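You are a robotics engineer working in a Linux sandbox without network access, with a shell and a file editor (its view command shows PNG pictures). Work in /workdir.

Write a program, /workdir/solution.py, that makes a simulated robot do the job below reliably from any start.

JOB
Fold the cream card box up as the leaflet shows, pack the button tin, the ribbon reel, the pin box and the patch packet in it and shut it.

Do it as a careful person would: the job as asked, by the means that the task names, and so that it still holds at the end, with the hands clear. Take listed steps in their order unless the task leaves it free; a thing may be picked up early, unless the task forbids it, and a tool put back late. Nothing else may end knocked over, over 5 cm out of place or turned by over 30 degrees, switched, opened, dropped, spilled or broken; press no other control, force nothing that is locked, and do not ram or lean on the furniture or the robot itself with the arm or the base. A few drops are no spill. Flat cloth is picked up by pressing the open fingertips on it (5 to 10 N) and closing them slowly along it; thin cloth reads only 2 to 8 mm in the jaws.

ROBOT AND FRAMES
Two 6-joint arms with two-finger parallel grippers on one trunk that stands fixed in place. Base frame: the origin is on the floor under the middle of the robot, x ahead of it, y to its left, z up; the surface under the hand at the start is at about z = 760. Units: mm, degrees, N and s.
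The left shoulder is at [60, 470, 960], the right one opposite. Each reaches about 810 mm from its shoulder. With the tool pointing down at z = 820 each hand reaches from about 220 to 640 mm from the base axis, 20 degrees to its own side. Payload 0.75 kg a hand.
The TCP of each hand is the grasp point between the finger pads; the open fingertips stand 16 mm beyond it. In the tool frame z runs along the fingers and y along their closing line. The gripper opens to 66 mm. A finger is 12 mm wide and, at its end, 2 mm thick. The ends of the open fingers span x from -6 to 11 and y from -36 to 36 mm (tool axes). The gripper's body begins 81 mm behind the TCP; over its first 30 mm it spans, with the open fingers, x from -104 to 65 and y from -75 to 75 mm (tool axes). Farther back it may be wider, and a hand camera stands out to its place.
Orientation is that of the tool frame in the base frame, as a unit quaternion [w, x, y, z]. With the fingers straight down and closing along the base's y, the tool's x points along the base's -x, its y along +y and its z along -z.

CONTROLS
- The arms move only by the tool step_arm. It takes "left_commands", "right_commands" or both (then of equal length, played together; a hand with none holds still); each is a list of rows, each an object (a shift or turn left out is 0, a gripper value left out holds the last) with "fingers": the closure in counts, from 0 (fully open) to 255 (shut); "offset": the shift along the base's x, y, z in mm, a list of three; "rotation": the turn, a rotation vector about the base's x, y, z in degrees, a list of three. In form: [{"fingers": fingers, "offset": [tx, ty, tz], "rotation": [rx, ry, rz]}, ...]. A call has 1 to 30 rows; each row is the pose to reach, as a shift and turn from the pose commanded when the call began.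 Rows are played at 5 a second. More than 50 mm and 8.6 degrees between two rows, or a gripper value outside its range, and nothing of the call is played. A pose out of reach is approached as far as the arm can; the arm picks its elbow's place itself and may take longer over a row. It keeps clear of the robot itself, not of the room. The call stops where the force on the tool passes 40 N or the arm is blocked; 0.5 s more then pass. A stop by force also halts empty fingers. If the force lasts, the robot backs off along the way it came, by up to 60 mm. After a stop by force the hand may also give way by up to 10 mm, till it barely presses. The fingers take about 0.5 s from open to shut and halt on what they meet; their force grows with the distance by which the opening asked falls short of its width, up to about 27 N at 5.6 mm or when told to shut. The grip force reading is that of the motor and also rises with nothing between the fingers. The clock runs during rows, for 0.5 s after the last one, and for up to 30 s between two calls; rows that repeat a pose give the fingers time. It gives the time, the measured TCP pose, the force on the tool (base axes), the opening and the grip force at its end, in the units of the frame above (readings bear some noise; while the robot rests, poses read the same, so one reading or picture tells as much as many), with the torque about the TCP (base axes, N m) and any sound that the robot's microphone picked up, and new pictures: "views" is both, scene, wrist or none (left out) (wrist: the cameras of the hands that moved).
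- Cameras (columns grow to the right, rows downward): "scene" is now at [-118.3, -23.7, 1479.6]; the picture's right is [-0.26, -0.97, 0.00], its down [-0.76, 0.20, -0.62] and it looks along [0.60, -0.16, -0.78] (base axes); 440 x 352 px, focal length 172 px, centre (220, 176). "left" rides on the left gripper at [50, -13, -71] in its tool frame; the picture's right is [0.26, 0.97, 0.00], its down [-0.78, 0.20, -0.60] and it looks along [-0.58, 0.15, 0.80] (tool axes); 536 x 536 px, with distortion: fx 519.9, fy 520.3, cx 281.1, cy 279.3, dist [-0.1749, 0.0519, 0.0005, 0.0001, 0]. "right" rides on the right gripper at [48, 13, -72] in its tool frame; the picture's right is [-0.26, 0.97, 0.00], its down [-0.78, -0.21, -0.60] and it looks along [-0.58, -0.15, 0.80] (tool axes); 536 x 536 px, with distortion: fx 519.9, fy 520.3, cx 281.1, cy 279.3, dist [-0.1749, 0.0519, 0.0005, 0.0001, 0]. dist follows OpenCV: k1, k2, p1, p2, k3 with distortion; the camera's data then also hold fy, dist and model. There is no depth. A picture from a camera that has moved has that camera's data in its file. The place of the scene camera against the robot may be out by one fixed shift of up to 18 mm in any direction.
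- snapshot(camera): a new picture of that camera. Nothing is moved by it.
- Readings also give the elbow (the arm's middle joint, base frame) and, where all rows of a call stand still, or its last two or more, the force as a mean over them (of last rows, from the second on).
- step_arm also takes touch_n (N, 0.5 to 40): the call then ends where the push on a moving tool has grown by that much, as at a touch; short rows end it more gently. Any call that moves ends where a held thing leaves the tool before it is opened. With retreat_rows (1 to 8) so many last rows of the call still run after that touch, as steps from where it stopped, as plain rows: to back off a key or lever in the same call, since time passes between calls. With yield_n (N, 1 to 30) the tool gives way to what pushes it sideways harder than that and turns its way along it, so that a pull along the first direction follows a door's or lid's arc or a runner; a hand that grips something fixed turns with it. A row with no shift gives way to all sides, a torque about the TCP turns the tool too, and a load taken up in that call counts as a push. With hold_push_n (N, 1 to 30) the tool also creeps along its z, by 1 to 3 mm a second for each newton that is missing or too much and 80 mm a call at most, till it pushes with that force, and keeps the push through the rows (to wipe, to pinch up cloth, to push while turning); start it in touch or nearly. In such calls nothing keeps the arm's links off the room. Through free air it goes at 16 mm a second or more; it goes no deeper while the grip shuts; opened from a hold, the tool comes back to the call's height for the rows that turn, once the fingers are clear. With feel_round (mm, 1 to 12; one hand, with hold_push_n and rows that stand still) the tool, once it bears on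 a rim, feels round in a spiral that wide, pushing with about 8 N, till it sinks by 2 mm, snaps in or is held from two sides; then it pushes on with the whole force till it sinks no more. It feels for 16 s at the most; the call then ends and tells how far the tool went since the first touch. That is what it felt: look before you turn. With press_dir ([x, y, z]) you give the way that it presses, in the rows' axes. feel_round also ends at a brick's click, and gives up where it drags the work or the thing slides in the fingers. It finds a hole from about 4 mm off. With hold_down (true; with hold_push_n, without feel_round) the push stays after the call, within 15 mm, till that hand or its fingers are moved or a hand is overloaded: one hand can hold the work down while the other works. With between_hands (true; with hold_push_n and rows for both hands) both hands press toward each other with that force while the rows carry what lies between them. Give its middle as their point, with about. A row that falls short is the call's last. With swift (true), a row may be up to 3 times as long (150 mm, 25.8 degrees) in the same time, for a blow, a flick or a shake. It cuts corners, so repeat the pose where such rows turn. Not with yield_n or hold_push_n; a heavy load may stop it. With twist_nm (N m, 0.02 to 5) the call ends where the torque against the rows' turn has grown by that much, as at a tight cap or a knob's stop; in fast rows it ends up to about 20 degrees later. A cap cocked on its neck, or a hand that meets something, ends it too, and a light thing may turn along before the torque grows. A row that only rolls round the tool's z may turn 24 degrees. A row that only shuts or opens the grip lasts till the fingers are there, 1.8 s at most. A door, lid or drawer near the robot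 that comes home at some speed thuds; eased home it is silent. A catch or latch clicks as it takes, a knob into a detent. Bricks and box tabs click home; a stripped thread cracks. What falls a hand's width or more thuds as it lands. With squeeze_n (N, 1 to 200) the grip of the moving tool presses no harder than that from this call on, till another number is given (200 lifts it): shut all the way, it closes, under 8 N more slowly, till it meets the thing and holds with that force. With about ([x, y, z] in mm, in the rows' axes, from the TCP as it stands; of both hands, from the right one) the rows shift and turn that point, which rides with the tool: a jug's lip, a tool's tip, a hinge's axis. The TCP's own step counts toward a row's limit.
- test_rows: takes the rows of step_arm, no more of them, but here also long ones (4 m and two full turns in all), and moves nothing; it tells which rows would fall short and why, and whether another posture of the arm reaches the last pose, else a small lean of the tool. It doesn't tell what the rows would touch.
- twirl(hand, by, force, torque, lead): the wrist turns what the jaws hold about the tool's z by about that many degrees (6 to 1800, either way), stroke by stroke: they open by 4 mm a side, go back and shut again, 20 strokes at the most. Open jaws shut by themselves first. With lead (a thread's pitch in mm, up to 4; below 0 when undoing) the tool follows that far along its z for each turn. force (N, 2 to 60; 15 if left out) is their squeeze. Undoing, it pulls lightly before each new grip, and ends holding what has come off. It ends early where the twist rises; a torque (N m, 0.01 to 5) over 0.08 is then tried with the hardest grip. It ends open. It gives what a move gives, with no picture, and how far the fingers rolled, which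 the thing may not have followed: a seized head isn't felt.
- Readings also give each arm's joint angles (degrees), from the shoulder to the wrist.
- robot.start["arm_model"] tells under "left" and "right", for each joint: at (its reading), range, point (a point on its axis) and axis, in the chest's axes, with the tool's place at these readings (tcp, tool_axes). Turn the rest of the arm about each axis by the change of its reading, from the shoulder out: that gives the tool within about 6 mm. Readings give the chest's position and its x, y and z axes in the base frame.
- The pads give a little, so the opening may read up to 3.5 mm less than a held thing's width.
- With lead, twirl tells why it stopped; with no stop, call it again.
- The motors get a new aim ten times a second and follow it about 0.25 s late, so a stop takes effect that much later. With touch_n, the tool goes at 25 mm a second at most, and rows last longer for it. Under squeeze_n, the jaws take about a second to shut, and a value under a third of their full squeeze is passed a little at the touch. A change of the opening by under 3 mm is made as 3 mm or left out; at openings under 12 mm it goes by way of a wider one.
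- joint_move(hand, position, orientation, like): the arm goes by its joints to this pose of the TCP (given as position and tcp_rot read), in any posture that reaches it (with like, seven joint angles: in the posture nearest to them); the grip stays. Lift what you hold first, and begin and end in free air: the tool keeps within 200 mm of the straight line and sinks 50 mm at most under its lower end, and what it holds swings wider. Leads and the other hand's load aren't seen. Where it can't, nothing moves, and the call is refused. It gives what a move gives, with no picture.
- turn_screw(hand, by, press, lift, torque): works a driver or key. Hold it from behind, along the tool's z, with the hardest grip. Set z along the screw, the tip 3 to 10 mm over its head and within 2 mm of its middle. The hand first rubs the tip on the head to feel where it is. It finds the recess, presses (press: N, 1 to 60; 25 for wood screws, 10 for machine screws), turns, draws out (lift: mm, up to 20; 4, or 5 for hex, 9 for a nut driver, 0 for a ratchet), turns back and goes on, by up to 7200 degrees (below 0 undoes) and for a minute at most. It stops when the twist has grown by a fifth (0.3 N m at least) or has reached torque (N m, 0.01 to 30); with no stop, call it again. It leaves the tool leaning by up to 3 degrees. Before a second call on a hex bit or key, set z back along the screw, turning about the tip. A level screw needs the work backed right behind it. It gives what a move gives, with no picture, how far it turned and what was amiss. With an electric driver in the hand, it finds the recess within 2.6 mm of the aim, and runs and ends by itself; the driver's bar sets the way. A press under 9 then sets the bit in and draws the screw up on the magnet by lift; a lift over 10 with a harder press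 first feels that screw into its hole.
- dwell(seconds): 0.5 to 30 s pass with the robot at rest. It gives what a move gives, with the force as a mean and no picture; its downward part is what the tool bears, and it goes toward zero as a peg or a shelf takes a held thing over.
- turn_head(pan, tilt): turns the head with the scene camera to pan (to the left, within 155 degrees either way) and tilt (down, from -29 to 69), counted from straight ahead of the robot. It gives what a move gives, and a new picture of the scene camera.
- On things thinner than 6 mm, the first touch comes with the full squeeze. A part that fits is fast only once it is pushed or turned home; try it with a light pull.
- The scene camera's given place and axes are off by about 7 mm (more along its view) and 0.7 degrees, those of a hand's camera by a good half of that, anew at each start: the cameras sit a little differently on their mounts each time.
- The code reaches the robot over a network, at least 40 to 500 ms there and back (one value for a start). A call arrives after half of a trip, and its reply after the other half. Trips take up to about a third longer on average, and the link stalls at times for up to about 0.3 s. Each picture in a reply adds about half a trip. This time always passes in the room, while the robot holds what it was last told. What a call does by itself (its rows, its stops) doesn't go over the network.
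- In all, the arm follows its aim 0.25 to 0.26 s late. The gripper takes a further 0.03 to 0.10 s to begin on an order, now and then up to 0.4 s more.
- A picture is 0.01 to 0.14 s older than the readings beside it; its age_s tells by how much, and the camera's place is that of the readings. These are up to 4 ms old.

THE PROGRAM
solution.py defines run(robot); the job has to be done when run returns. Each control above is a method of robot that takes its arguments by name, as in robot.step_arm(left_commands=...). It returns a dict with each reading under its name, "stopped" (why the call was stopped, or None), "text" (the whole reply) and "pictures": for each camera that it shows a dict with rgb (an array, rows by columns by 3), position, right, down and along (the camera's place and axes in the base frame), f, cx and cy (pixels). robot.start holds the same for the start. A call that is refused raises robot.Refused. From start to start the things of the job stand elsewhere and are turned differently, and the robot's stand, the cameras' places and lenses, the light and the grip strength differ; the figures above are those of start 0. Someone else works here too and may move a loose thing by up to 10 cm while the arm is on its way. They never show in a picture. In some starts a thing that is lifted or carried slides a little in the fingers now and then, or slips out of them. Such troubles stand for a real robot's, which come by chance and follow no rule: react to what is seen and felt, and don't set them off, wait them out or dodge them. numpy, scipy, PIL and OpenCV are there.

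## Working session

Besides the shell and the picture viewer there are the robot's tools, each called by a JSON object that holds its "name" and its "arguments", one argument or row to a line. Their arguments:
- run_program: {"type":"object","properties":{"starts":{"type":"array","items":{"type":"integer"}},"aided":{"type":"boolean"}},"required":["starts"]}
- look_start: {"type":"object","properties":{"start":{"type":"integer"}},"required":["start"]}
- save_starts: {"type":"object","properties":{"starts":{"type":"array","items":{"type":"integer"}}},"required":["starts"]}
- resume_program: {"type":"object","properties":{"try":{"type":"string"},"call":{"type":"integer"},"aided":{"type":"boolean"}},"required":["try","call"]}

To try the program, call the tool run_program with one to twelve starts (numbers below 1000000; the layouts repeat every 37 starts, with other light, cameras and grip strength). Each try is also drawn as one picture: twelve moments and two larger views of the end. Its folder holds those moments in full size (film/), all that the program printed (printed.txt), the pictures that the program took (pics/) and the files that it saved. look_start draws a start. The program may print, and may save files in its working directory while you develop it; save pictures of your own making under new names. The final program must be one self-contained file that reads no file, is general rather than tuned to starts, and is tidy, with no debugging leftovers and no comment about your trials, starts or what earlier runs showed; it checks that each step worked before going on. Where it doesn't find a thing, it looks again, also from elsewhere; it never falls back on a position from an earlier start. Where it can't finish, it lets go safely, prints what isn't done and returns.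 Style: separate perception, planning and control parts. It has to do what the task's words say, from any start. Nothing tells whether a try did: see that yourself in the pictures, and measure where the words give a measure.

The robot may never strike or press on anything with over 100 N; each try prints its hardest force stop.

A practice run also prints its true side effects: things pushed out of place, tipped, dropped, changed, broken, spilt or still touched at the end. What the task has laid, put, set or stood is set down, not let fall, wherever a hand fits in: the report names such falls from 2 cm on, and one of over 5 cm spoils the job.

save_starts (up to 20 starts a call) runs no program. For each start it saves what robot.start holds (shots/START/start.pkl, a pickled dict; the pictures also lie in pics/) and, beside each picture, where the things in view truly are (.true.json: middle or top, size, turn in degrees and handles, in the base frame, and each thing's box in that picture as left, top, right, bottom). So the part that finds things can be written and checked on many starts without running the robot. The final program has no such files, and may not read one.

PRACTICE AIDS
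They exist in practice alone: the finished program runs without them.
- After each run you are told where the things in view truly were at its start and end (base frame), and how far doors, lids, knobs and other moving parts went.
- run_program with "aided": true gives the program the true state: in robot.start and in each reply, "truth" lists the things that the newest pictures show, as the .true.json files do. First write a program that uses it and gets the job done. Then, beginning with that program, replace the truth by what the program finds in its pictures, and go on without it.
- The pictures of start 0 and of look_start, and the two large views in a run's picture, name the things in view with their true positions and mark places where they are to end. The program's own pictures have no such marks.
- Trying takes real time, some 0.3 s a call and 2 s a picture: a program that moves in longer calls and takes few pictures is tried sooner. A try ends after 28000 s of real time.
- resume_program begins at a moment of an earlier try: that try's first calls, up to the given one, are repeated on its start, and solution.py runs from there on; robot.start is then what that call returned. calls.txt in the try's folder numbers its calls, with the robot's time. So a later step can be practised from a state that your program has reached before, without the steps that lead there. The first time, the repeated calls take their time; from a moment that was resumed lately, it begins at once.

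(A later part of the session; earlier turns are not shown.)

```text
truly, at the end (base frame, mm): cream card box middle [369.0, -240.0, 762.0], turned 176.0 degrees; button tin middle [338.0, 101.0, 774.0], turned 79.0 degrees; cream card box inside top [369.0, -242.0, 763.0], turned 176.0 degrees; ribbon reel middle [439.0, 169.0, 774.0], turned 79.0 degrees; pin box middle [355.0, 185.0, 773.0], turned 79.0 degrees; patch packet middle [423.0, 84.0, 774.0], turned 79.0 degrees; cream card box lid flap middle [344.0, -568.0, 778.0], turned to 52.5 degrees (shut 90.0, open 0.0); blue shorts middle [369.0, 441.0, 791.0], its own corners (two of the hem, then the upper outer ends) [[320.0, 457.0, 761.0], [362.0, 341.0, 761.0], [403.0, 390.0, 761.0], [400.0, 435.0, 761.0]], the middle of its top edge [462.0, 471.0, 765.0], 26% lying open; cream card box left lid wing middle [439.0, -479.0, 781.0], turned to 101.7 degrees (shut 90.0, open 0.0); cream card box lid middle [352.0, -469.0, 761.0], turned to 0.0 degrees (shut 90.0, open 0.0); cream card box right lid wing middle [240.0, -464.0, 762.0], turned to 0.1 degrees (shut 90.0, open 0.0); cream card box right back ear middle [293.0, -330.0, 787.0], turned to 76.2 degrees (shut 90.0, open 0.0); cream card box back wall middle [360.0, -357.0, 762.0], turned to -0.0 degrees (shut 90.0, open 0.0); cream card box left back ear middle [431.0, -339.0, 788.0], turned to 79.5 degrees (shut 90.0, open 0.0); wooden tray middle [389.0, 135.0, 766.0], turned 79.0 degrees; red t-shirt middle [586.0, 450.0, 792.0], its own corners (two of the hem, then the upper outer ends) [[507.0, 446.0, 761.0], [579.0, 454.0, 761.0], [635.0, 352.0, 761.0], [531.0, 527.0, 761.0]], the middle of its top edge [670.0, 428.0, 765.0], 20% lying open
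truly, parts that move: cream card box right front ear turns from 90 (shut) to 0 (open) degrees: 0 at the start, -24.3 to 149.1 on the way, 89.6 at the end; cream card box front wall turns from 90 (shut) to 0 (open) degrees: -0 at the start, -0.1 to 90.5 on the way, 89.5 at the end; cream card box wall top turns from 90 (shut) to 0 (open) degrees: 0 at the start, 0 to 82.6 on the way, 81.2 at the end; cream card box inner wall turns from 90 (shut) to 0 (open) degrees: 0 at the start, 0 to 155 on the way, 97.9 at the end; cream card box right side turns from 90 (shut) to 0 (open) degrees: 0 at the start, 0 to 147 on the way, 89.2 at the end; cream card box left front ear turns from 90 (shut) to 0 (open) degrees: -0 at the start, -7.7 to 143.2 on the way, 89.6 at the end; cream card box left side turns from 90 (shut) to 0 (open) degrees: 0 at the start, 0 to 138.2 on the way, 88.8 at the end; cream card box right back ear turns from 90 (shut) to 0 (open) degrees: 0 at the start, -24.6 to 142 on the way, 76.2 at the end
FAIL the box is not seen as it should be

start 6: the program ran to its end; ended at 2712 s after 1307 calls; force stops 1, the hardest at 40 N; side effects: none; picture: runs/091_start6/film.png
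truly, at the start (base frame, mm): cream card box middle [479.0, -407.0, 761.0], turned 168.0 degrees; button tin middle [399.0, 30.0, 774.0], turned 48.0 degrees; cream card box inside top [478.0, -408.0, 763.0], turned 168.0 degrees; ribbon reel middle [521.0, 37.0, 774.0], turned 48.0 degrees; pin box middle [457.0, 94.0, 773.0], turned 48.0 degrees; patch packet middle [463.0, -27.0, 774.0], turned 48.0 degrees; cream card box right front ear middle [384.0, -266.0, 761.0], turned to -0.0 degrees (shut 90.0, open 0.0); cream card box front wall middle [503.0, -292.0, 761.0], turned to -0.0 degrees (shut 90.0, open 0.0); cream card box wall top middle [509.0, -264.0, 761.0], turned to -0.0 degrees (shut 90.0, open 0.0); cream card box inner wall middle [515.0, -236.0, 761.0], turned to 0.0 degrees (shut 90.0, open 0.0); cream card box right side middle [359.0, -381.0, 761.0], turned to 0.0 degrees (shut 90.0, open 0.0); cream card box left front ear middle [623.0, -317.0, 761.0], turned to -0.0 degrees (shut 90.0, open 0.0); wooden tray middle [460.0, 33.0, 766.0], turned 48.0 degrees; cream card box left side middle [598.0, -432.0, 761.0], turned to -0.0 degrees (shut 90.0, open 0.0); cream card box right back ear middle [335.0, -496.0, 761.0], turned to 0.0 degrees (shut 90.0, open 0.0); cream card box back wall middle [454.0, -521.0, 761.0], turned to -0.0 degrees (shut 90.0, open 0.0)
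truly, at the end (base frame, mm): cream card box middle [414.0, -209.0, 761.0], turned 176.0 degrees; button tin middle [376.0, -245.0, 773.0], turned -109.0 degrees; cream card box inside top [414.0, -211.0, 763.0], turned 176.0 degrees; ribbon reel middle [380.0, -178.0, 773.0], turned 91.0 degrees; pin box middle [457.0, -181.0, 772.0], turned -4.0 degrees; patch packet middle [444.0, -255.0, 773.0], turned 86.0 degrees; blue shorts middle [419.0, 291.0, 791.0], its own corners (two of the hem, then the upper outer ends) [[370.0, 307.0, 761.0], [412.0, 191.0, 761.0], [453.0, 240.0, 761.0], [450.0, 285.0, 761.0]], the middle of its top edge [512.0, 321.0, 765.0], 26% lying open; cream card box right back ear middle [341.0, -293.0, 787.0], turned to 89.5 degrees (shut 90.0, open 0.0); cream card box back wall middle [408.0, -301.0, 787.0], turned to 87.6 degrees (shut 90.0, open 0.0); red t-shirt middle [636.0, 300.0, 792.0], its own corners (two of the hem, then the upper outer ends) [[557.0, 296.0, 761.0], [629.0, 304.0, 761.0], [685.0, 202.0, 761.0], [581.0, 377.0, 761.0]], the middle of its top edge [720.0, 278.0, 765.0], 20% lying open; cream card box lid middle [414.0, -216.0, 813.0], turned to 92.2 degrees (shut 90.0, open 0.0); cream card box right lid wing middle [325.0, -207.0, 793.0], turned to 99.5 degrees (shut 90.0, open 0.0); wooden tray middle [453.0, 56.0, 766.0], turned 43.0 degrees; cream card box right side middle [318.0, -203.0, 787.0], turned to 89.8 degrees (shut 90.0, open 0.0); cream card box left side middle [511.0, -215.0, 787.0], turned to 89.2 degrees (shut 90.0, open 0.0)
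truly, parts that move: cream card box right front ear turns from 90 (shut) to 0 (open) degrees: -0 at the start, -29.5 to 148 on the way, 89.6 at the end; cream card box front wall turns from 90 (shut) to 0 (open) degrees: -0 at the start, -0.1 to 92.6 on the way, 89.5 at the end; cream card box wall top turns from 90 (shut) to 0 (open) degrees: -0 at the start, -0.3 to 83.7 on the way, 82 at the end; cream card box inner wall turns from 90 (shut) to 0 (open) degrees: 0 at the start, 0 to 155 on the way, 97.1 at the end; cream card box right side turns from 90 (shut) to 0 (open) degrees: 0 at the start, 0 to 148.8 on the way, 89.8 at the end; cream card box left front ear turns from 90 (shut) to 0 (open) degrees: -0 at the start, -16.8 to 142.3 on the way, 89.6 at the end; cream card box left side turns from 90 (shut) to 0 (open) degrees: -0 at the start, -0 to 142.3 on the way, 89.2 at the end; cream card box right back ear turns from 90 (shut) to 0 (open) degrees: 0 at the start, -29.8 to 165.7 on the way, 89.5 at the end

start 8: the program ran to its end; ended at 3082 s after 1451 calls; force stops 2, the hardest at 44 N; side effects: none; picture: runs/091_start8/film.png
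truly, at the start (base frame, mm): cream card box middle [501.0, -303.0, 761.0], turned -178.0 degrees; button tin middle [438.0, 31.0, 774.0], turned 116.0 degrees; cream card box inside top [501.0, -305.0, 763.0], turned -178.0 degrees; ribbon reel middle [478.0, 145.0, 774.0], turned 116.0 degrees; pin box middle [401.0, 108.0, 773.0], turned 116.0 degrees; patch packet middle [515.0, 68.0, 774.0], turned 116.0 degrees; cream card box right front ear middle [375.0, -190.0, 761.0], turned to -0.0 degrees (shut 90.0, open 0.0); wooden tray middle [458.0, 88.0, 766.0], turned 116.0 degrees; cream card box right side middle [379.0, -308.0, 761.0], turned to 0.0 degrees (shut 90.0, open 0.0); cream card box wall top middle [496.0, -157.0, 761.0], turned to 0.0 degrees (shut 90.0, open 0.0); cream card box inner wall middle [495.0, -129.0, 761.0], turned to 0.0 degrees (shut 90.0, open 0.0); cream card box front wall middle [497.0, -186.0, 761.0], turned to -0.0 degrees (shut 90.0, open 0.0); blue shorts middle [419.0, 391.0, 791.0], its own corners (two of the hem, then the upper outer ends) [[370.0, 407.0, 761.0], [412.0, 292.0, 761.0], [453.0, 340.0, 761.0], [450.0, 385.0, 761.0]], the middle of its top edge [512.0, 421.0, 765.0], 26% lying open; cream card box right back ear middle [384.0, -424.0, 761.0], turned to 0.0 degrees (shut 90.0, open 0.0); cream card box left front ear middle [619.0, -181.0, 761.0], turned to -0.0 degrees (shut 90.0, open 0.0); cream card box back wall middle [506.0, -420.0, 761.0], turned to -0.0 degrees (shut 90.0, open 0.0)
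truly, at the end (base frame, mm): cream card box middle [423.0, -183.0, 761.0], turned 171.0 degrees; button tin middle [382.0, -219.0, 773.0], turned -44.0 degrees; cream card box inside top [423.0, -184.0, 763.0], turned 171.0 degrees; ribbon reel middle [460.0, -156.0, 773.0], turned 164.0 degrees; pin box middle [450.0, -224.0, 772.0], turned 81.0 degrees; patch packet middle [395.0, -147.0, 773.0], turned -9.0 degrees; blue shorts middle [419.0, 391.0, 791.0], its own corners (two of the hem, then the upper outer ends) [[370.0, 407.0, 761.0], [412.0, 292.0, 761.0], [453.0, 340.0, 761.0], [450.0, 385.0, 761.0]], the middle of its top edge [512.0, 421.0, 765.0], 26% lying open; cream card box back wall middle [409.0, -274.0, 787.0], turned to 87.6 degrees (shut 90.0, open 0.0); cream card box right back ear middle [342.0, -259.0, 787.0], turned to 89.6 degrees (shut 90.0, open 0.0); cream card box left back ear middle [477.0, -281.0, 787.0], turned to 89.5 degrees (shut 90.0, open 0.0); wooden tray middle [457.0, 89.0, 766.0], turned 115.0 degrees; red t-shirt middle [636.0, 401.0, 792.0], its own corners (two of the hem, then the upper outer ends) [[557.0, 396.0, 761.0], [629.0, 405.0, 761.0], [685.0, 302.0, 761.0], [581.0, 477.0, 761.0]], the middle of its top edge [720.0, 378.0, 765.0], 20% lying open; cream card box lid middle [422.0, -190.0, 811.0], turned to 93.0 degrees (shut 90.0, open 0.0); cream card box right lid wing middle [335.0, -173.0, 792.0], turned to 98.1 degrees (shut 90.0, open 0.0); cream card box right side middle [328.0, -168.0, 787.0], turned to 89.4 degrees (shut 90.0, open 0.0); cream card box left side middle [519.0, -198.0, 787.0], turned to 89.8 degrees (shut 90.0, open 0.0)
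truly, parts that move: cream card box right front ear turns from 90 (shut) to 0 (open) degrees: -0 at the start, -4.1 to 149.4 on the way, 89.6 at the end; cream card box right side turns from 90 (shut) to 0 (open) degrees: 0 at the start, 0 to 136.5 on the way, 89.4 at the end; cream card box wall top turns from 90 (shut) to 0 (open) degrees: 0 at the start, -0.1 to 83 on the way, 81.4 at the end; cream card box inner wall turns from 90 (shut) to 0 (open) degrees: 0 at the start, 0 to 155 on the way, 97.7 at the end; cream card box front wall turns from 90 (shut) to 0 (open) degrees: -0 at the start, -0.1 to 90.7 on the way, 89.5 at the end; cream card box right back ear turns from 90 (shut) to 0 (open) degrees: 0 at the start, -4.1 to 167 on the way, 89.6 at the end; cream card box left front ear turns from 90 (shut) to 0 (open) degrees: -0 at the start, -70.4 to 142.8 on the way, 89.6 at the end; cream card box back wall turns from 90 (shut) to 0 (open) degrees: -0 at the start, -2.7 to 90.5 on the way, 87.6 at the end

start 10: the program ran to its end; ended at 419 s after 190 calls; force stops 0; side effects: none; picture: runs/091_start10/film.png
truly, at the start (base frame, mm): cream card box middle [394.0, -154.0, 761.0], turned 169.0 degrees; button tin middle [445.0, 169.0, 774.0], turned -175.0 degrees; cream card box inside top [394.0, -155.0, 763.0], turned 169.0 degrees; ribbon reel middle [353.0, 248.0, 774.0], turned -175.0 degrees; pin box middle [359.0, 163.0, 773.0], turned -175.0 degrees; patch packet middle [438.0, 255.0, 774.0], turned -175.0 degrees; wooden tray middle [399.0, 209.0, 766.0], turned -175.0 degrees; cream card box right front ear middle [297.0, -15.0, 761.0], turned to -0.0 degrees (shut 90.0, open 0.0); cream card box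 front wall middle [416.0, -38.0, 761.0], turned to -0.0 degrees (shut 90.0, open 0.0); cream card box right side middle [274.0, -131.0, 761.0], turned to 0.0 degrees (shut 90.0, open 0.0); cream card box wall top middle [422.0, -10.0, 761.0], turned to -0.0 degrees (shut 90.0, open 0.0); cream card box inner wall middle [427.0, 18.0, 761.0], turned to -0.0 degrees (shut 90.0, open 0.0); cream card box left front ear middle [536.0, -61.0, 761.0], turned to -0.0 degrees (shut 90.0, open 0.0); cream card box right back ear middle [253.0, -245.0, 761.0], turned to 0.0 degrees (shut 90.0, open 0.0); cream card box back wall middle [372.0, -269.0, 761.0], turned to -0.0 degrees (shut 90.0, open 0.0); cream card box left side middle [514.0, -177.0, 761.0], turned to 0.0 degrees (shut 90.0, open 0.0)
truly, at the end (base frame, mm): cream card box middle [392.0, -152.0, 762.0], turned 169.0 degrees; button tin middle [445.0, 169.0, 774.0], turned -175.0 degrees; cream card box inside top [391.0, -153.0, 763.0], turned 169.0 degrees; ribbon reel middle [353.0, 248.0, 774.0], turned -175.0 degrees; pin box middle [359.0, 163.0, 773.0], turned -175.0 degrees; patch packet middle [438.0, 255.0, 774.0], turned -175.0 degrees; cream card box lid flap middle [329.0, -483.0, 761.0], turned to 0.0 degrees (shut 90.0, open 0.0); cream card box lid middle [349.0, -377.0, 762.0], turned to -0.0 degrees (shut 90.0, open 0.0); wooden tray middle [399.0, 209.0, 766.0], turned -175.0 degrees; cream card box left lid wing middle [459.0, -401.0, 761.0], turned to -0.0 degrees (shut 90.0, open 0.0); cream card box right lid wing middle [239.0, -360.0, 762.0], turned to 0.0 degrees (shut 90.0, open 0.0); blue shorts middle [369.0, 541.0, 791.0], its own corners (two of the hem, then the upper outer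 ends) [[320.0, 557.0, 761.0], [362.0, 441.0, 761.0], [403.0, 490.0, 761.0], [400.0, 535.0, 761.0]], the middle of its top edge [462.0, 571.0, 765.0], 26% lying open; cream card box back wall middle [370.0, -267.0, 762.0], turned to 0.0 degrees (shut 90.0, open 0.0); wrist strap middle [576.0, -630.0, 762.0]; cream card box left back ear middle [490.0, -289.0, 762.0], turned to 0.0 degrees (shut 90.0, open 0.0); cream card box right back ear middle [250.0, -244.0, 762.0], turned to 0.0 degrees (shut 90.0, open 0.0)
truly, parts that move: cream card box right front ear turns from 90 (shut) to 0 (open) degrees: -0 at the start, -0 to -0 on the way, -0 at the end; cream card box front wall turns from 90 (shut) to 0 (open) degrees: -0 at the start, -0 to -0 on the way, 0 at the end; cream card box right side turns from 90 (shut) to 0 (open) degrees: 0 at the start, 0 to 1.4 on the way, 1.4 at the end; cream card box wall top turns from 90 (shut) to 0 (open) degrees: -0 at the start, -0 to -0 on the way, -0 at the end; cream card box inner wall turns from 90 (shut) to 0 (open) degrees: -0 at the start, -0 to -0 on the way, -0 at the end; cream card box left front ear turns from 90 (shut) to 0 (open) degrees: -0 at the start, -0 to -0 on the way, 0 at the end; cream card box right back ear turns from 90 (shut) to 0 (open) degrees: 0 at the start, 0 to 0 on the way, 0 at the end; cream card box back wall turns from 90 (shut) to 0 (open) degrees: -0 at the start, -0 to -0 on the way, 0 at the end
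FAIL the side springs back

start 13: the program ran to its end; ended at 2187 s after 1053 calls; force stops 1, the hardest at 40 N; side effects: none; picture: runs/091_start13/film.png
truly, at the start (base frame, mm): cream card box middle [461.0, -402.0, 761.0], turned -170.0 degrees; button tin middle [469.0, -26.0, 774.0], turned 169.0 degrees; cream card box inside top [461.0, -403.0, 763.0], turned -170.0 degrees; ribbon reel middle [402.0, 75.0, 774.0], turned 169.0 degrees; pin box middle [385.0, -9.0, 773.0], turned 169.0 degrees; patch packet middle [486.0, 58.0, 774.0], turned 169.0 degrees; wooden tray middle [435.0, 25.0, 766.0], turned 169.0 degrees; cream card box front wall middle [441.0, -286.0, 761.0], turned to -0.0 degrees (shut 90.0, open 0.0); cream card box wall top middle [436.0, -258.0, 761.0], turned to 0.0 degrees (shut 90.0, open 0.0); cream card box right side middle [341.0, -423.0, 761.0], turned to 0.0 degrees (shut 90.0, open 0.0); cream card box inner wall middle [431.0, -230.0, 761.0], turned to 0.0 degrees (shut 90.0, open 0.0); cream card box right front ear middle [321.0, -307.0, 761.0], turned to 0.0 degrees (shut 90.0, open 0.0); cream card box left side middle [581.0, -381.0, 761.0], turned to -0.0 degrees (shut 90.0, open 0.0); blue shorts middle [419.0, 291.0, 791.0], its own corners (two of the hem, then the upper outer ends) [[370.0, 307.0, 761.0], [412.0, 191.0, 761.0], [453.0, 240.0, 761.0], [450.0, 285.0, 761.0]], the middle of its top edge [512.0, 321.0, 765.0], 26% lying open; cream card box left front ear middle [561.0, -265.0, 761.0], turned to -0.0 degrees (shut 90.0, open 0.0); cream card box back wall middle [481.0, -517.0, 761.0], turned to -0.0 degrees (shut 90.0, open 0.0)
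truly, at the end (base frame, mm): cream card box middle [403.0, -208.0, 761.0], turned 178.0 degrees; button tin middle [436.0, -254.0, 773.0], turned -166.0 degrees; cream card box inside top [403.0, -209.0, 763.0], turned 178.0 degrees; ribbon reel middle [369.0, -178.0, 773.0], turned 58.0 degrees; pin box middle [368.0, -246.0, 772.0], turned 178.0 degrees; patch packet middle [442.0, 25.0, 774.0], turned 169.0 degrees; cream card box lid flap middle [392.0, -506.0, 879.0], turned to 51.9 degrees (shut 90.0, open 0.0); cream card box right lid wing middle [306.0, -414.0, 840.0], turned to 98.4 degrees (shut 90.0, open 0.0); cream card box lid middle [395.0, -423.0, 821.0], turned to -0.6 degrees (shut 90.0, open 0.0); cream card box left lid wing middle [485.0, -421.0, 840.0], turned to 97.7 degrees (shut 90.0, open 0.0); blue shorts middle [419.0, 291.0, 791.0], its own corners (two of the hem, then the upper outer ends) [[370.0, 307.0, 761.0], [412.0, 191.0, 761.0], [453.0, 240.0, 761.0], [450.0, 285.0, 761.0]], the middle of its top edge [512.0, 321.0, 765.0], 26% lying open; cream card box back wall middle [399.0, -322.0, 773.0], turned to 26.0 degrees (shut 90.0, open 0.0); cream card box right back ear middle [332.0, -293.0, 787.0], turned to 91.4 degrees (shut 90.0, open 0.0); red t-shirt middle [636.0, 300.0, 792.0], its own corners (two of the hem, then the upper outer ends) [[557.0, 296.0, 761.0], [629.0, 304.0, 761.0], [685.0, 202.0, 761.0], [581.0, 377.0, 761.0]], the middle of its top edge [720.0, 278.0, 765.0], 20% lying open; cream card box right side middle [307.0, -204.0, 787.0], turned to 90.7 degrees (shut 90.0, open 0.0); wooden tray middle [435.0, 25.0, 766.0], turned 169.0 degrees
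truly, parts that move: cream card box front wall turns from 90 (shut) to 0 (open) degrees: -0 at the start, -0.1 to 90.5 on the way, 89.5 at the end; cream card box wall top turns from 90 (shut) to 0 (open) degrees: 0 at the start, 0 to 80.9 on the way, 80.6 at the end; cream card box right side turns from 90 (shut) to 0 (open) degrees: 0 at the start, 0 to 148.1 on the way, 90.7 at the end; cream card box inner wall turns from 90 (shut) to 0 (open) degrees: 0 at the start, 0 to 154.9 on the way, 98.4 at the end; cream card box right front ear turns from 90 (shut) to 0 (open) degrees: 0 at the start, -27.5 to 151.5 on the way, 89.6 at the end; cream card box left side turns from 90 (shut) to 0 (open) degrees: -0 at the start, -0 to 148.5 on the way, 90.3 at the end; cream card box left front ear turns from 90 (shut) to 0 (open) degrees: -0 at the start, -33.6 to 141 on the way, 89.6 at the end; cream card box back wall turns from 90 (shut) to 0 (open) degrees: -0 at the start, -2.3 to 26.1 on the way, 26 at the end
FAIL they do not all stay in the box
The right hand stays where it is: a pose is out of the right hand's reach.

start 14: the program ran to its end; ended at 702 s after 430 calls; force stops 0; side effects: none; picture: runs/091_start14/film.png
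truly, at the start (base frame, mm): cream card box middle [347.0, -204.0, 761.0], turned -175.0 degrees; button tin middle [426.0, 180.0, 774.0], turned -87.0 degrees; cream card box inside top [347.0, -206.0, 763.0], turned -175.0 degrees; ribbon reel middle [344.0, 89.0, 774.0], turned -87.0 degrees; pin box middle [430.0, 94.0, 773.0], turned -87.0 degrees; patch packet middle [340.0, 175.0, 774.0], turned -87.0 degrees; wooden tray middle [385.0, 135.0, 766.0], turned -87.0 degrees; cream card box inner wall middle [333.0, -30.0, 761.0], turned to 0.0 degrees (shut 90.0, open 0.0); cream card box wall top middle [335.0, -58.0, 761.0], turned to -0.0 degrees (shut 90.0, open 0.0); cream card box front wall middle [337.0, -87.0, 761.0], turned to -0.0 degrees (shut 90.0, open 0.0); cream card box left front ear middle [459.0, -77.0, 761.0], turned to -0.0 degrees (shut 90.0, open 0.0); cream card box right front ear middle [215.0, -97.0, 761.0], turned to 0.0 degrees (shut 90.0, open 0.0); cream card box right side middle [225.0, -214.0, 761.0], turned to 0.0 degrees (shut 90.0, open 0.0); cream card box left side middle [468.0, -194.0, 761.0], turned to 0.0 degrees (shut 90.0, open 0.0); cream card box back wall middle [356.0, -321.0, 761.0], turned to -0.0 degrees (shut 90.0, open 0.0); cream card box right back ear middle [234.0, -330.0, 761.0], turned to 0.0 degrees (shut 90.0, open 0.0)
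truly, at the end (base frame, mm): cream card box middle [347.0, -204.0, 761.0], turned -175.0 degrees; button tin middle [426.0, 180.0, 774.0], turned -87.0 degrees; cream card box inside top [347.0, -206.0, 763.0], turned -175.0 degrees; ribbon reel middle [344.0, 89.0, 774.0], turned -87.0 degrees; pin box middle [430.0, 94.0, 773.0], turned -87.0 degrees; patch packet middle [340.0, 175.0, 774.0], turned -87.0 degrees; cream card box lid flap middle [373.0, -540.0, 761.0], turned to -0.0 degrees (shut 90.0, open 0.0); cream card box lid middle [365.0, -433.0, 761.0], turned to 0.0 degrees (shut 90.0, open 0.0); cream card box right lid wing middle [253.0, -445.0, 761.0], turned to 0.0 degrees (shut 90.0, open 0.0); blue shorts middle [319.0, 491.0, 791.0], its own corners (two of the hem, then the upper outer ends) [[270.0, 507.0, 761.0], [312.0, 391.0, 761.0], [353.0, 440.0, 761.0], [350.0, 485.0, 761.0]], the middle of its top edge [412.0, 521.0, 765.0], 26% lying open; cream card box left lid wing middle [477.0, -427.0, 761.0], turned to 0.0 degrees (shut 90.0, open 0.0); cream card box back wall middle [356.0, -321.0, 761.0], turned to -0.0 degrees (shut 90.0, open 0.0); wooden tray middle [385.0, 135.0, 766.0], turned -87.0 degrees; cream card box right back ear middle [234.0, -330.0, 761.0], turned to 0.0 degrees (shut 90.0, open 0.0); red t-shirt middle [536.0, 500.0, 792.0], its own corners (two of the hem, then the upper outer ends) [[457.0, 496.0, 761.0], [529.0, 504.0, 761.0], [585.0, 402.0, 761.0], [481.0, 577.0, 761.0]], the middle of its top edge [620.0, 478.0, 765.0], 20% lying open; wrist strap middle [526.0, -680.0, 762.0]
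truly, parts that move: cream card box inner wall turns from 90 (shut) to 0 (open) degrees: 0 at the start, 0 to 0 on the way, 0 at the end; cream card box wall top turns from 90 (shut) to 0 (open) degrees: -0 at the start, -0 to -0 on the way, -0 at the end; cream card box front wall turns from 90 (shut) to 0 (open) degrees: -0 at the start, -0 to -0 on the way, -0 at the end; cream card box left front ear turns from 90 (shut) to 0 (open) degrees: -0 at the start, -0 to -0 on the way, -0 at the end; cream card box right front ear turns from 90 (shut) to 0 (open) degrees: 0 at the start, 0 to 0 on the way, 0 at the end; cream card box right side turns from 90 (shut) to 0 (open) degrees: 0 at the start, 0 to 0 on the way, 0 at the end; cream card box left side turns from 90 (shut) to 0 (open) degrees: 0 at the start, 0 to 0 on the way, 0 at the end; cream card box back wall turns from 90 (shut) to 0 (open) degrees: -0 at the start, -0 to -0 on the way, -0 at the end
FAIL the side springs back

start 17: the program ran to its end; ended at 2306 s after 1192 calls; force stops 2, the hardest at 45 N; side effects: none; picture: runs/091_start17/film.png
truly, at the start (base frame, mm): cream card box middle [392.0, -303.0, 761.0], turned 174.0 degrees; button tin middle [342.0, 37.0, 774.0], turned 95.0 degrees; cream card box inside top [392.0, -305.0, 763.0], turned 174.0 degrees; ribbon reel middle [420.0, 130.0, 774.0], turned 95.0 degrees; pin box middle [334.0, 123.0, 773.0], turned 95.0 degrees; patch packet middle [427.0, 44.0, 774.0], turned 95.0 degrees; wooden tray middle [381.0, 83.0, 766.0], turned 95.0 degrees; cream card box inner wall middle [410.0, -130.0, 761.0], turned to 0.0 degrees (shut 90.0, open 0.0); cream card box wall top middle [407.0, -158.0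, 761.0], turned to 0.0 degrees (shut 90.0, open 0.0); cream card box right front ear middle [283.0, -174.0, 761.0], turned to -0.0 degrees (shut 90.0, open 0.0); cream card box front wall middle [404.0, -187.0, 761.0], turned to -0.0 degrees (shut 90.0, open 0.0); cream card box right side middle [271.0, -291.0, 761.0], turned to 0.0 degrees (shut 90.0, open 0.0); handwritten list middle [644.0, 127.0, 760.0], its own corners [[517.0, 141.0, 760.0], [588.0, 12.0, 760.0], [772.0, 112.0, 760.0], [701.0, 242.0, 760.0]], 100% lying open; blue shorts middle [319.0, 391.0, 791.0], its own corners (two of the hem, then the upper outer ends) [[270.0, 407.0, 761.0], [312.0, 291.0, 761.0], [353.0, 340.0, 761.0], [350.0, 385.0, 761.0]], the middle of its top edge [412.0, 421.0, 765.0], 26% lying open; cream card box left front ear middle [525.0, -198.0, 761.0], turned to -0.0 degrees (shut 90.0, open 0.0); cream card box right back ear middle [260.0, -408.0, 761.0], turned to 0.0 degrees (shut 90.0, open 0.0)
truly, at the end (base frame, mm): cream card box middle [394.0, -105.0, 761.0], turned 179.0 degrees; button tin middle [357.0, -151.0, 773.0], turned 155.0 degrees; cream card box inside top [394.0, -107.0, 763.0], turned 179.0 degrees; ribbon reel middle [425.0, -89.0, 773.0], turned -136.0 degrees; pin box middle [357.0, -78.0, 772.0], turned -2.0 degrees; patch packet middle [428.0, -148.0, 773.0], turned -91.0 degrees; blue shorts middle [319.0, 391.0, 791.0], its own corners (two of the hem, then the upper outer ends) [[270.0, 407.0, 761.0], [312.0, 291.0, 761.0], [353.0, 340.0, 761.0], [350.0, 385.0, 761.0]], the middle of its top edge [412.0, 421.0, 765.0], 26% lying open; red t-shirt middle [536.0, 400.0, 792.0], its own corners (two of the hem, then the upper outer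 ends) [[457.0, 396.0, 761.0], [529.0, 404.0, 761.0], [585.0, 302.0, 761.0], [481.0, 477.0, 761.0]], the middle of its top edge [620.0, 378.0, 765.0], 20% lying open; wooden tray middle [381.0, 89.0, 766.0], turned 93.0 degrees; cream card box lid middle [392.0, -195.0, 883.0], turned to 57.8 degrees (shut 90.0, open 0.0); cream card box lid flap middle [393.0, -149.0, 979.0], turned to 21.2 degrees (shut 90.0, open 0.0); cream card box right lid wing middle [303.0, -174.0, 879.0], turned to 98.0 degrees (shut 90.0, open 0.0); cream card box back wall middle [392.0, -212.0, 782.0], turned to 53.8 degrees (shut 90.0, open 0.0); cream card box wall top middle [396.0, -17.0, 813.0], turned to 87.8 degrees (shut 90.0, open 0.0); cream card box left lid wing middle [481.0, -177.0, 879.0], turned to 99.9 degrees (shut 90.0, open 0.0); cream card box right back ear middle [325.0, -191.0, 787.0], turned to 93.3 degrees (shut 90.0, open 0.0)
truly, parts that move: cream card box inner wall turns from 90 (shut) to 0 (open) degrees: 0 at the start, 0 to 155 on the way, 91.3 at the end; cream card box wall top turns from 90 (shut) to 0 (open) degrees: 0 at the start, 0 to 89.6 on the way, 87.8 at the end; cream card box right front ear turns from 90 (shut) to 0 (open) degrees: -0 at the start, -34.9 to 148.9 on the way, 89.6 at the end; cream card box front wall turns from 90 (shut) to 0 (open) degrees: -0 at the start, -0.1 to 91.1 on the way, 89.4 at the end; cream card box right side turns from 90 (shut) to 0 (open) degrees: 0 at the start, 0 to 149.8 on the way, 90.6 at the end; cream card box left front ear turns from 90 (shut) to 0 (open) degrees: -0 at the start, -37.5 to 144 on the way, 89.6 at the end; cream card box right back ear turns from 90 (shut) to 0 (open) degrees: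 0 at the start, -35.3 to 169.3 on the way, 93.3 at the end; cream card box back wall turns from 90 (shut) to 0 (open) degrees: -0 at the start, -1.8 to 90.6 on the way, 53.8 at the end
FAIL the box is not seen as it should be
```

```bash
cd /workdir; for d in $(ls -d runs/091_*); do echo "== $d"; grep -E "FAIL|END|STOP|SHORT" $d/log.txt | cut -c1-220 | tail -6; grep -E "^CK" $d/log.txt | tail -1 | cut -c1-200; done
```

```text
== runs/091_start0
FAIL Unfinished('the box is not seen as it should be') [('shut', 2123), ('lead_flap', 2081), ('survey', 2192), ('survey', 1759)]
END 2050.9 s-=92 front=90 fe-=90 top=80 inner=99 back=53 s+=92 be-=93 fe+=90 w-=97 lid=56 be+=92 flap=30 w+=100
CK pack 1753.0 s-=90 front=90 fe-=90 top=80 inner=99 back=25 s+=89 be-=93 fe+=90 w-=97 lid=-1 be+=92 flap=49 w+=100
== runs/091_start1
  STOP row 7 (right hand):  at 40 N  t1286 bend:2210 bend:1540
END 2129.9 inner=99 top=80 front=90 fe-=90 s-=90 fe+=90 be-=89 s+=90 back=88 w-=98 lid=92 be+=90 flap=87 w+=99
CK shut 2121.7 inner=99 top=80 front=90 fe-=90 s-=90 fe+=90 be-=89 s+=90 back=88 w-=98 lid=92 be+=89 flap=87 w+=99
== runs/091_start10
FAIL Unfinished('the side springs back') [('fold_sides', 1849), ('crease', 1846)]
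END 418.4 s-=1
CK find_work 138.8 
== runs/091_start13
  STOP row 4 (right hand):  at 40 N  t394 bend:2210 bend:1540
FAIL Unfinished('they do not all stay in the box') [('pack', 2037)]
END 2186.5 front=90 top=81 s-=91 inner=98 fe-=90 s+=90 fe+=90 back=26 be-=91 w-=98 be+=92 lid=-1 w+=98 flap=52
CK raise_lid 1576.4 front=90 top=81 s-=91 inner=98 fe-=90 s+=90 fe+=90 back=26 be-=91 w-=98 be+=92 lid=-1 w+=98 flap=52
== runs/091_start14
  SHORT right  an: row 2 (row 2: the arm would meet the robot's body; short by 4.0 mm and 1.0 degrees)
  SHORT right  an: row 6 (row 6: the arm would meet the robot's body; short by 3.0 mm and 1.0 degrees)
  SHORT right  an: row 2 (row 2: the arm would meet the robot's body; short by 4.0 mm and 1.0 degrees)
  SHORT right  an: row 2 (row 2: the arm would meet the robot's body; short by 3.0 mm and 1.0 degrees)
FAIL Unfinished('the side springs back') [('fold_sides', 1849), ('crease', 1846)]
END 702.1 
CK find_work 66.5 
== runs/091_start17
  STOP row 3 (right hand):  at 40 N  t428 bend:2210 bend:1540
  STOP row 4 (right hand):  at 45 N  t1438 stand:1480 press:1467
FAIL Unfinished('the box is not seen as it should be') [('shut', 2123), ('lead_flap', 2081), ('survey', 2192), ('survey', 1759)]
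END 2306.0 inner=91 top=88 fe-=90 front=89 s-=91 fe+=90 be-=93 back=54 w-=98 be+=93 s+=91 w+=100 lid=58 flap=21
CK pack 2081.0 inner=91 top=88 fe-=90 front=89 s-=91 fe+=90 be-=93 back=27 w-=98 be+=93 s+=91 w+=100 lid=-1 flap=45
== runs/091_start3
  STOP row 3 (right hand):  at 40 N  t1157 bend:2210 bend:1540
END 2167.8 front=90 top=84 inner=95 fe-=90 fe+=90 s-=90 s+=91 back=88 be-=90 w-=98 lid=92 be+=90 w+=100 flap=88
CK shut 2158.4 front=90 top=84 inner=95 fe-=90 fe+=90 s-=90 s+=91 back=88 be-=90 w-=98 lid=92 be+=90 w+=100 flap=88
== runs/091_start30
FAIL Unfinished('its tabs do not stay in their slots') [('tuck_front', 1906)]
END 1386.1 fe-=90 front=90 s-=90 top=94 inner=86 be-=78 fe+=90 s+=90 be+=79 w+=1 flap=1
CK crease_front 835.0 fe-=82 front=31 s-=80 top=2 inner=81 be-=78 fe+=77 s+=64 be+=79
== runs/091_start4
  SHORT right  an: row 3 (row 3: the arm would meet the robot's body; short by 4.0 mm and 1.0 degrees)
  SHORT right  an: row 3 (row 3: the arm would meet the robot's body; short by 3.0 mm and 1.0 degrees)
  SHORT right  an: row 3 (row 3: the arm would meet the robot's body; short by 3.0 mm and 1.0 degrees)
  SHORT right  an: row 3 (row 3: the arm would meet the robot's body; short by 3.0 mm and 1.0 degrees)
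FAIL Unfinished('the box is not seen as it should be') [('crease_lid', 1912), ('crease', 1844), ('survey', 2192), ('survey', 1759)]
END 1298.5 fe-=90 front=90 top=81 inner=98 s-=89 fe+=90 s+=89 be-=76 be+=80 w+=102 flap=52
CK tuck_front 888.7 fe-=90 front=90 top=81 inner=98 s-=89 fe+=90 s+=89 be-=76 be+=80
== runs/091_start5
  STOP row 30 (right hand)  at 40 N  t2548 servo:2239 servo:1443
  STOP row 22 (right hand)  at 42 N  t2553 shut:2122 brace_lid:2068
FAIL Unfinished('the lid does not stay down') [('shut', 2130)]
END 2664.4 s-=92 fe-=90 front=90 top=86 inner=93 be-=102 back=55 s+=92 fe+=90 w-=100 lid=65 flap=3 be+=101 w+=102
CK pack 2086.5 s-=89 fe-=90 front=89 top=86 inner=93 be-=93 back=25 s+=89 fe+=90 w-=100 lid=-1 flap=54 be+=92 w+=102
== runs/091_start6
  STOP row 1 (right hand):  at 40 N  t456 fold_ears:1862 sweep_ear:1559
END 2711.8 fe-=90 front=90 top=82 inner=97 s-=90 fe+=90 s+=89 be-=90 back=88 w+=98 be+=90 lid=92 flap=88 w-=100
CK shut 2701.7 fe-=90 front=90 top=82 inner=97 s-=90 fe+=90 s+=89 be-=90 back=88 w+=98 be+=89 lid=92 flap=88 w-=100
== runs/091_start8
  STOP row 3 (right hand):  at 40 N  t499 bend:2210 bend:1540
  STOP row 2 (right hand):  at 44 N  t605 fold_ears:1862 sweep_ear:1559
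END 3081.8 fe-=90 s-=89 top=81 inner=98 front=90 be-=90 fe+=90 back=88 s+=90 be+=90 flap=87 lid=93 w-=98 w+=100
CK shut 3071.4 fe-=90 s-=89 top=81 inner=98 front=90 be-=90 fe+=90 back=88 s+=90 be+=90 flap=87 lid=93 w-=98 w+=100
```

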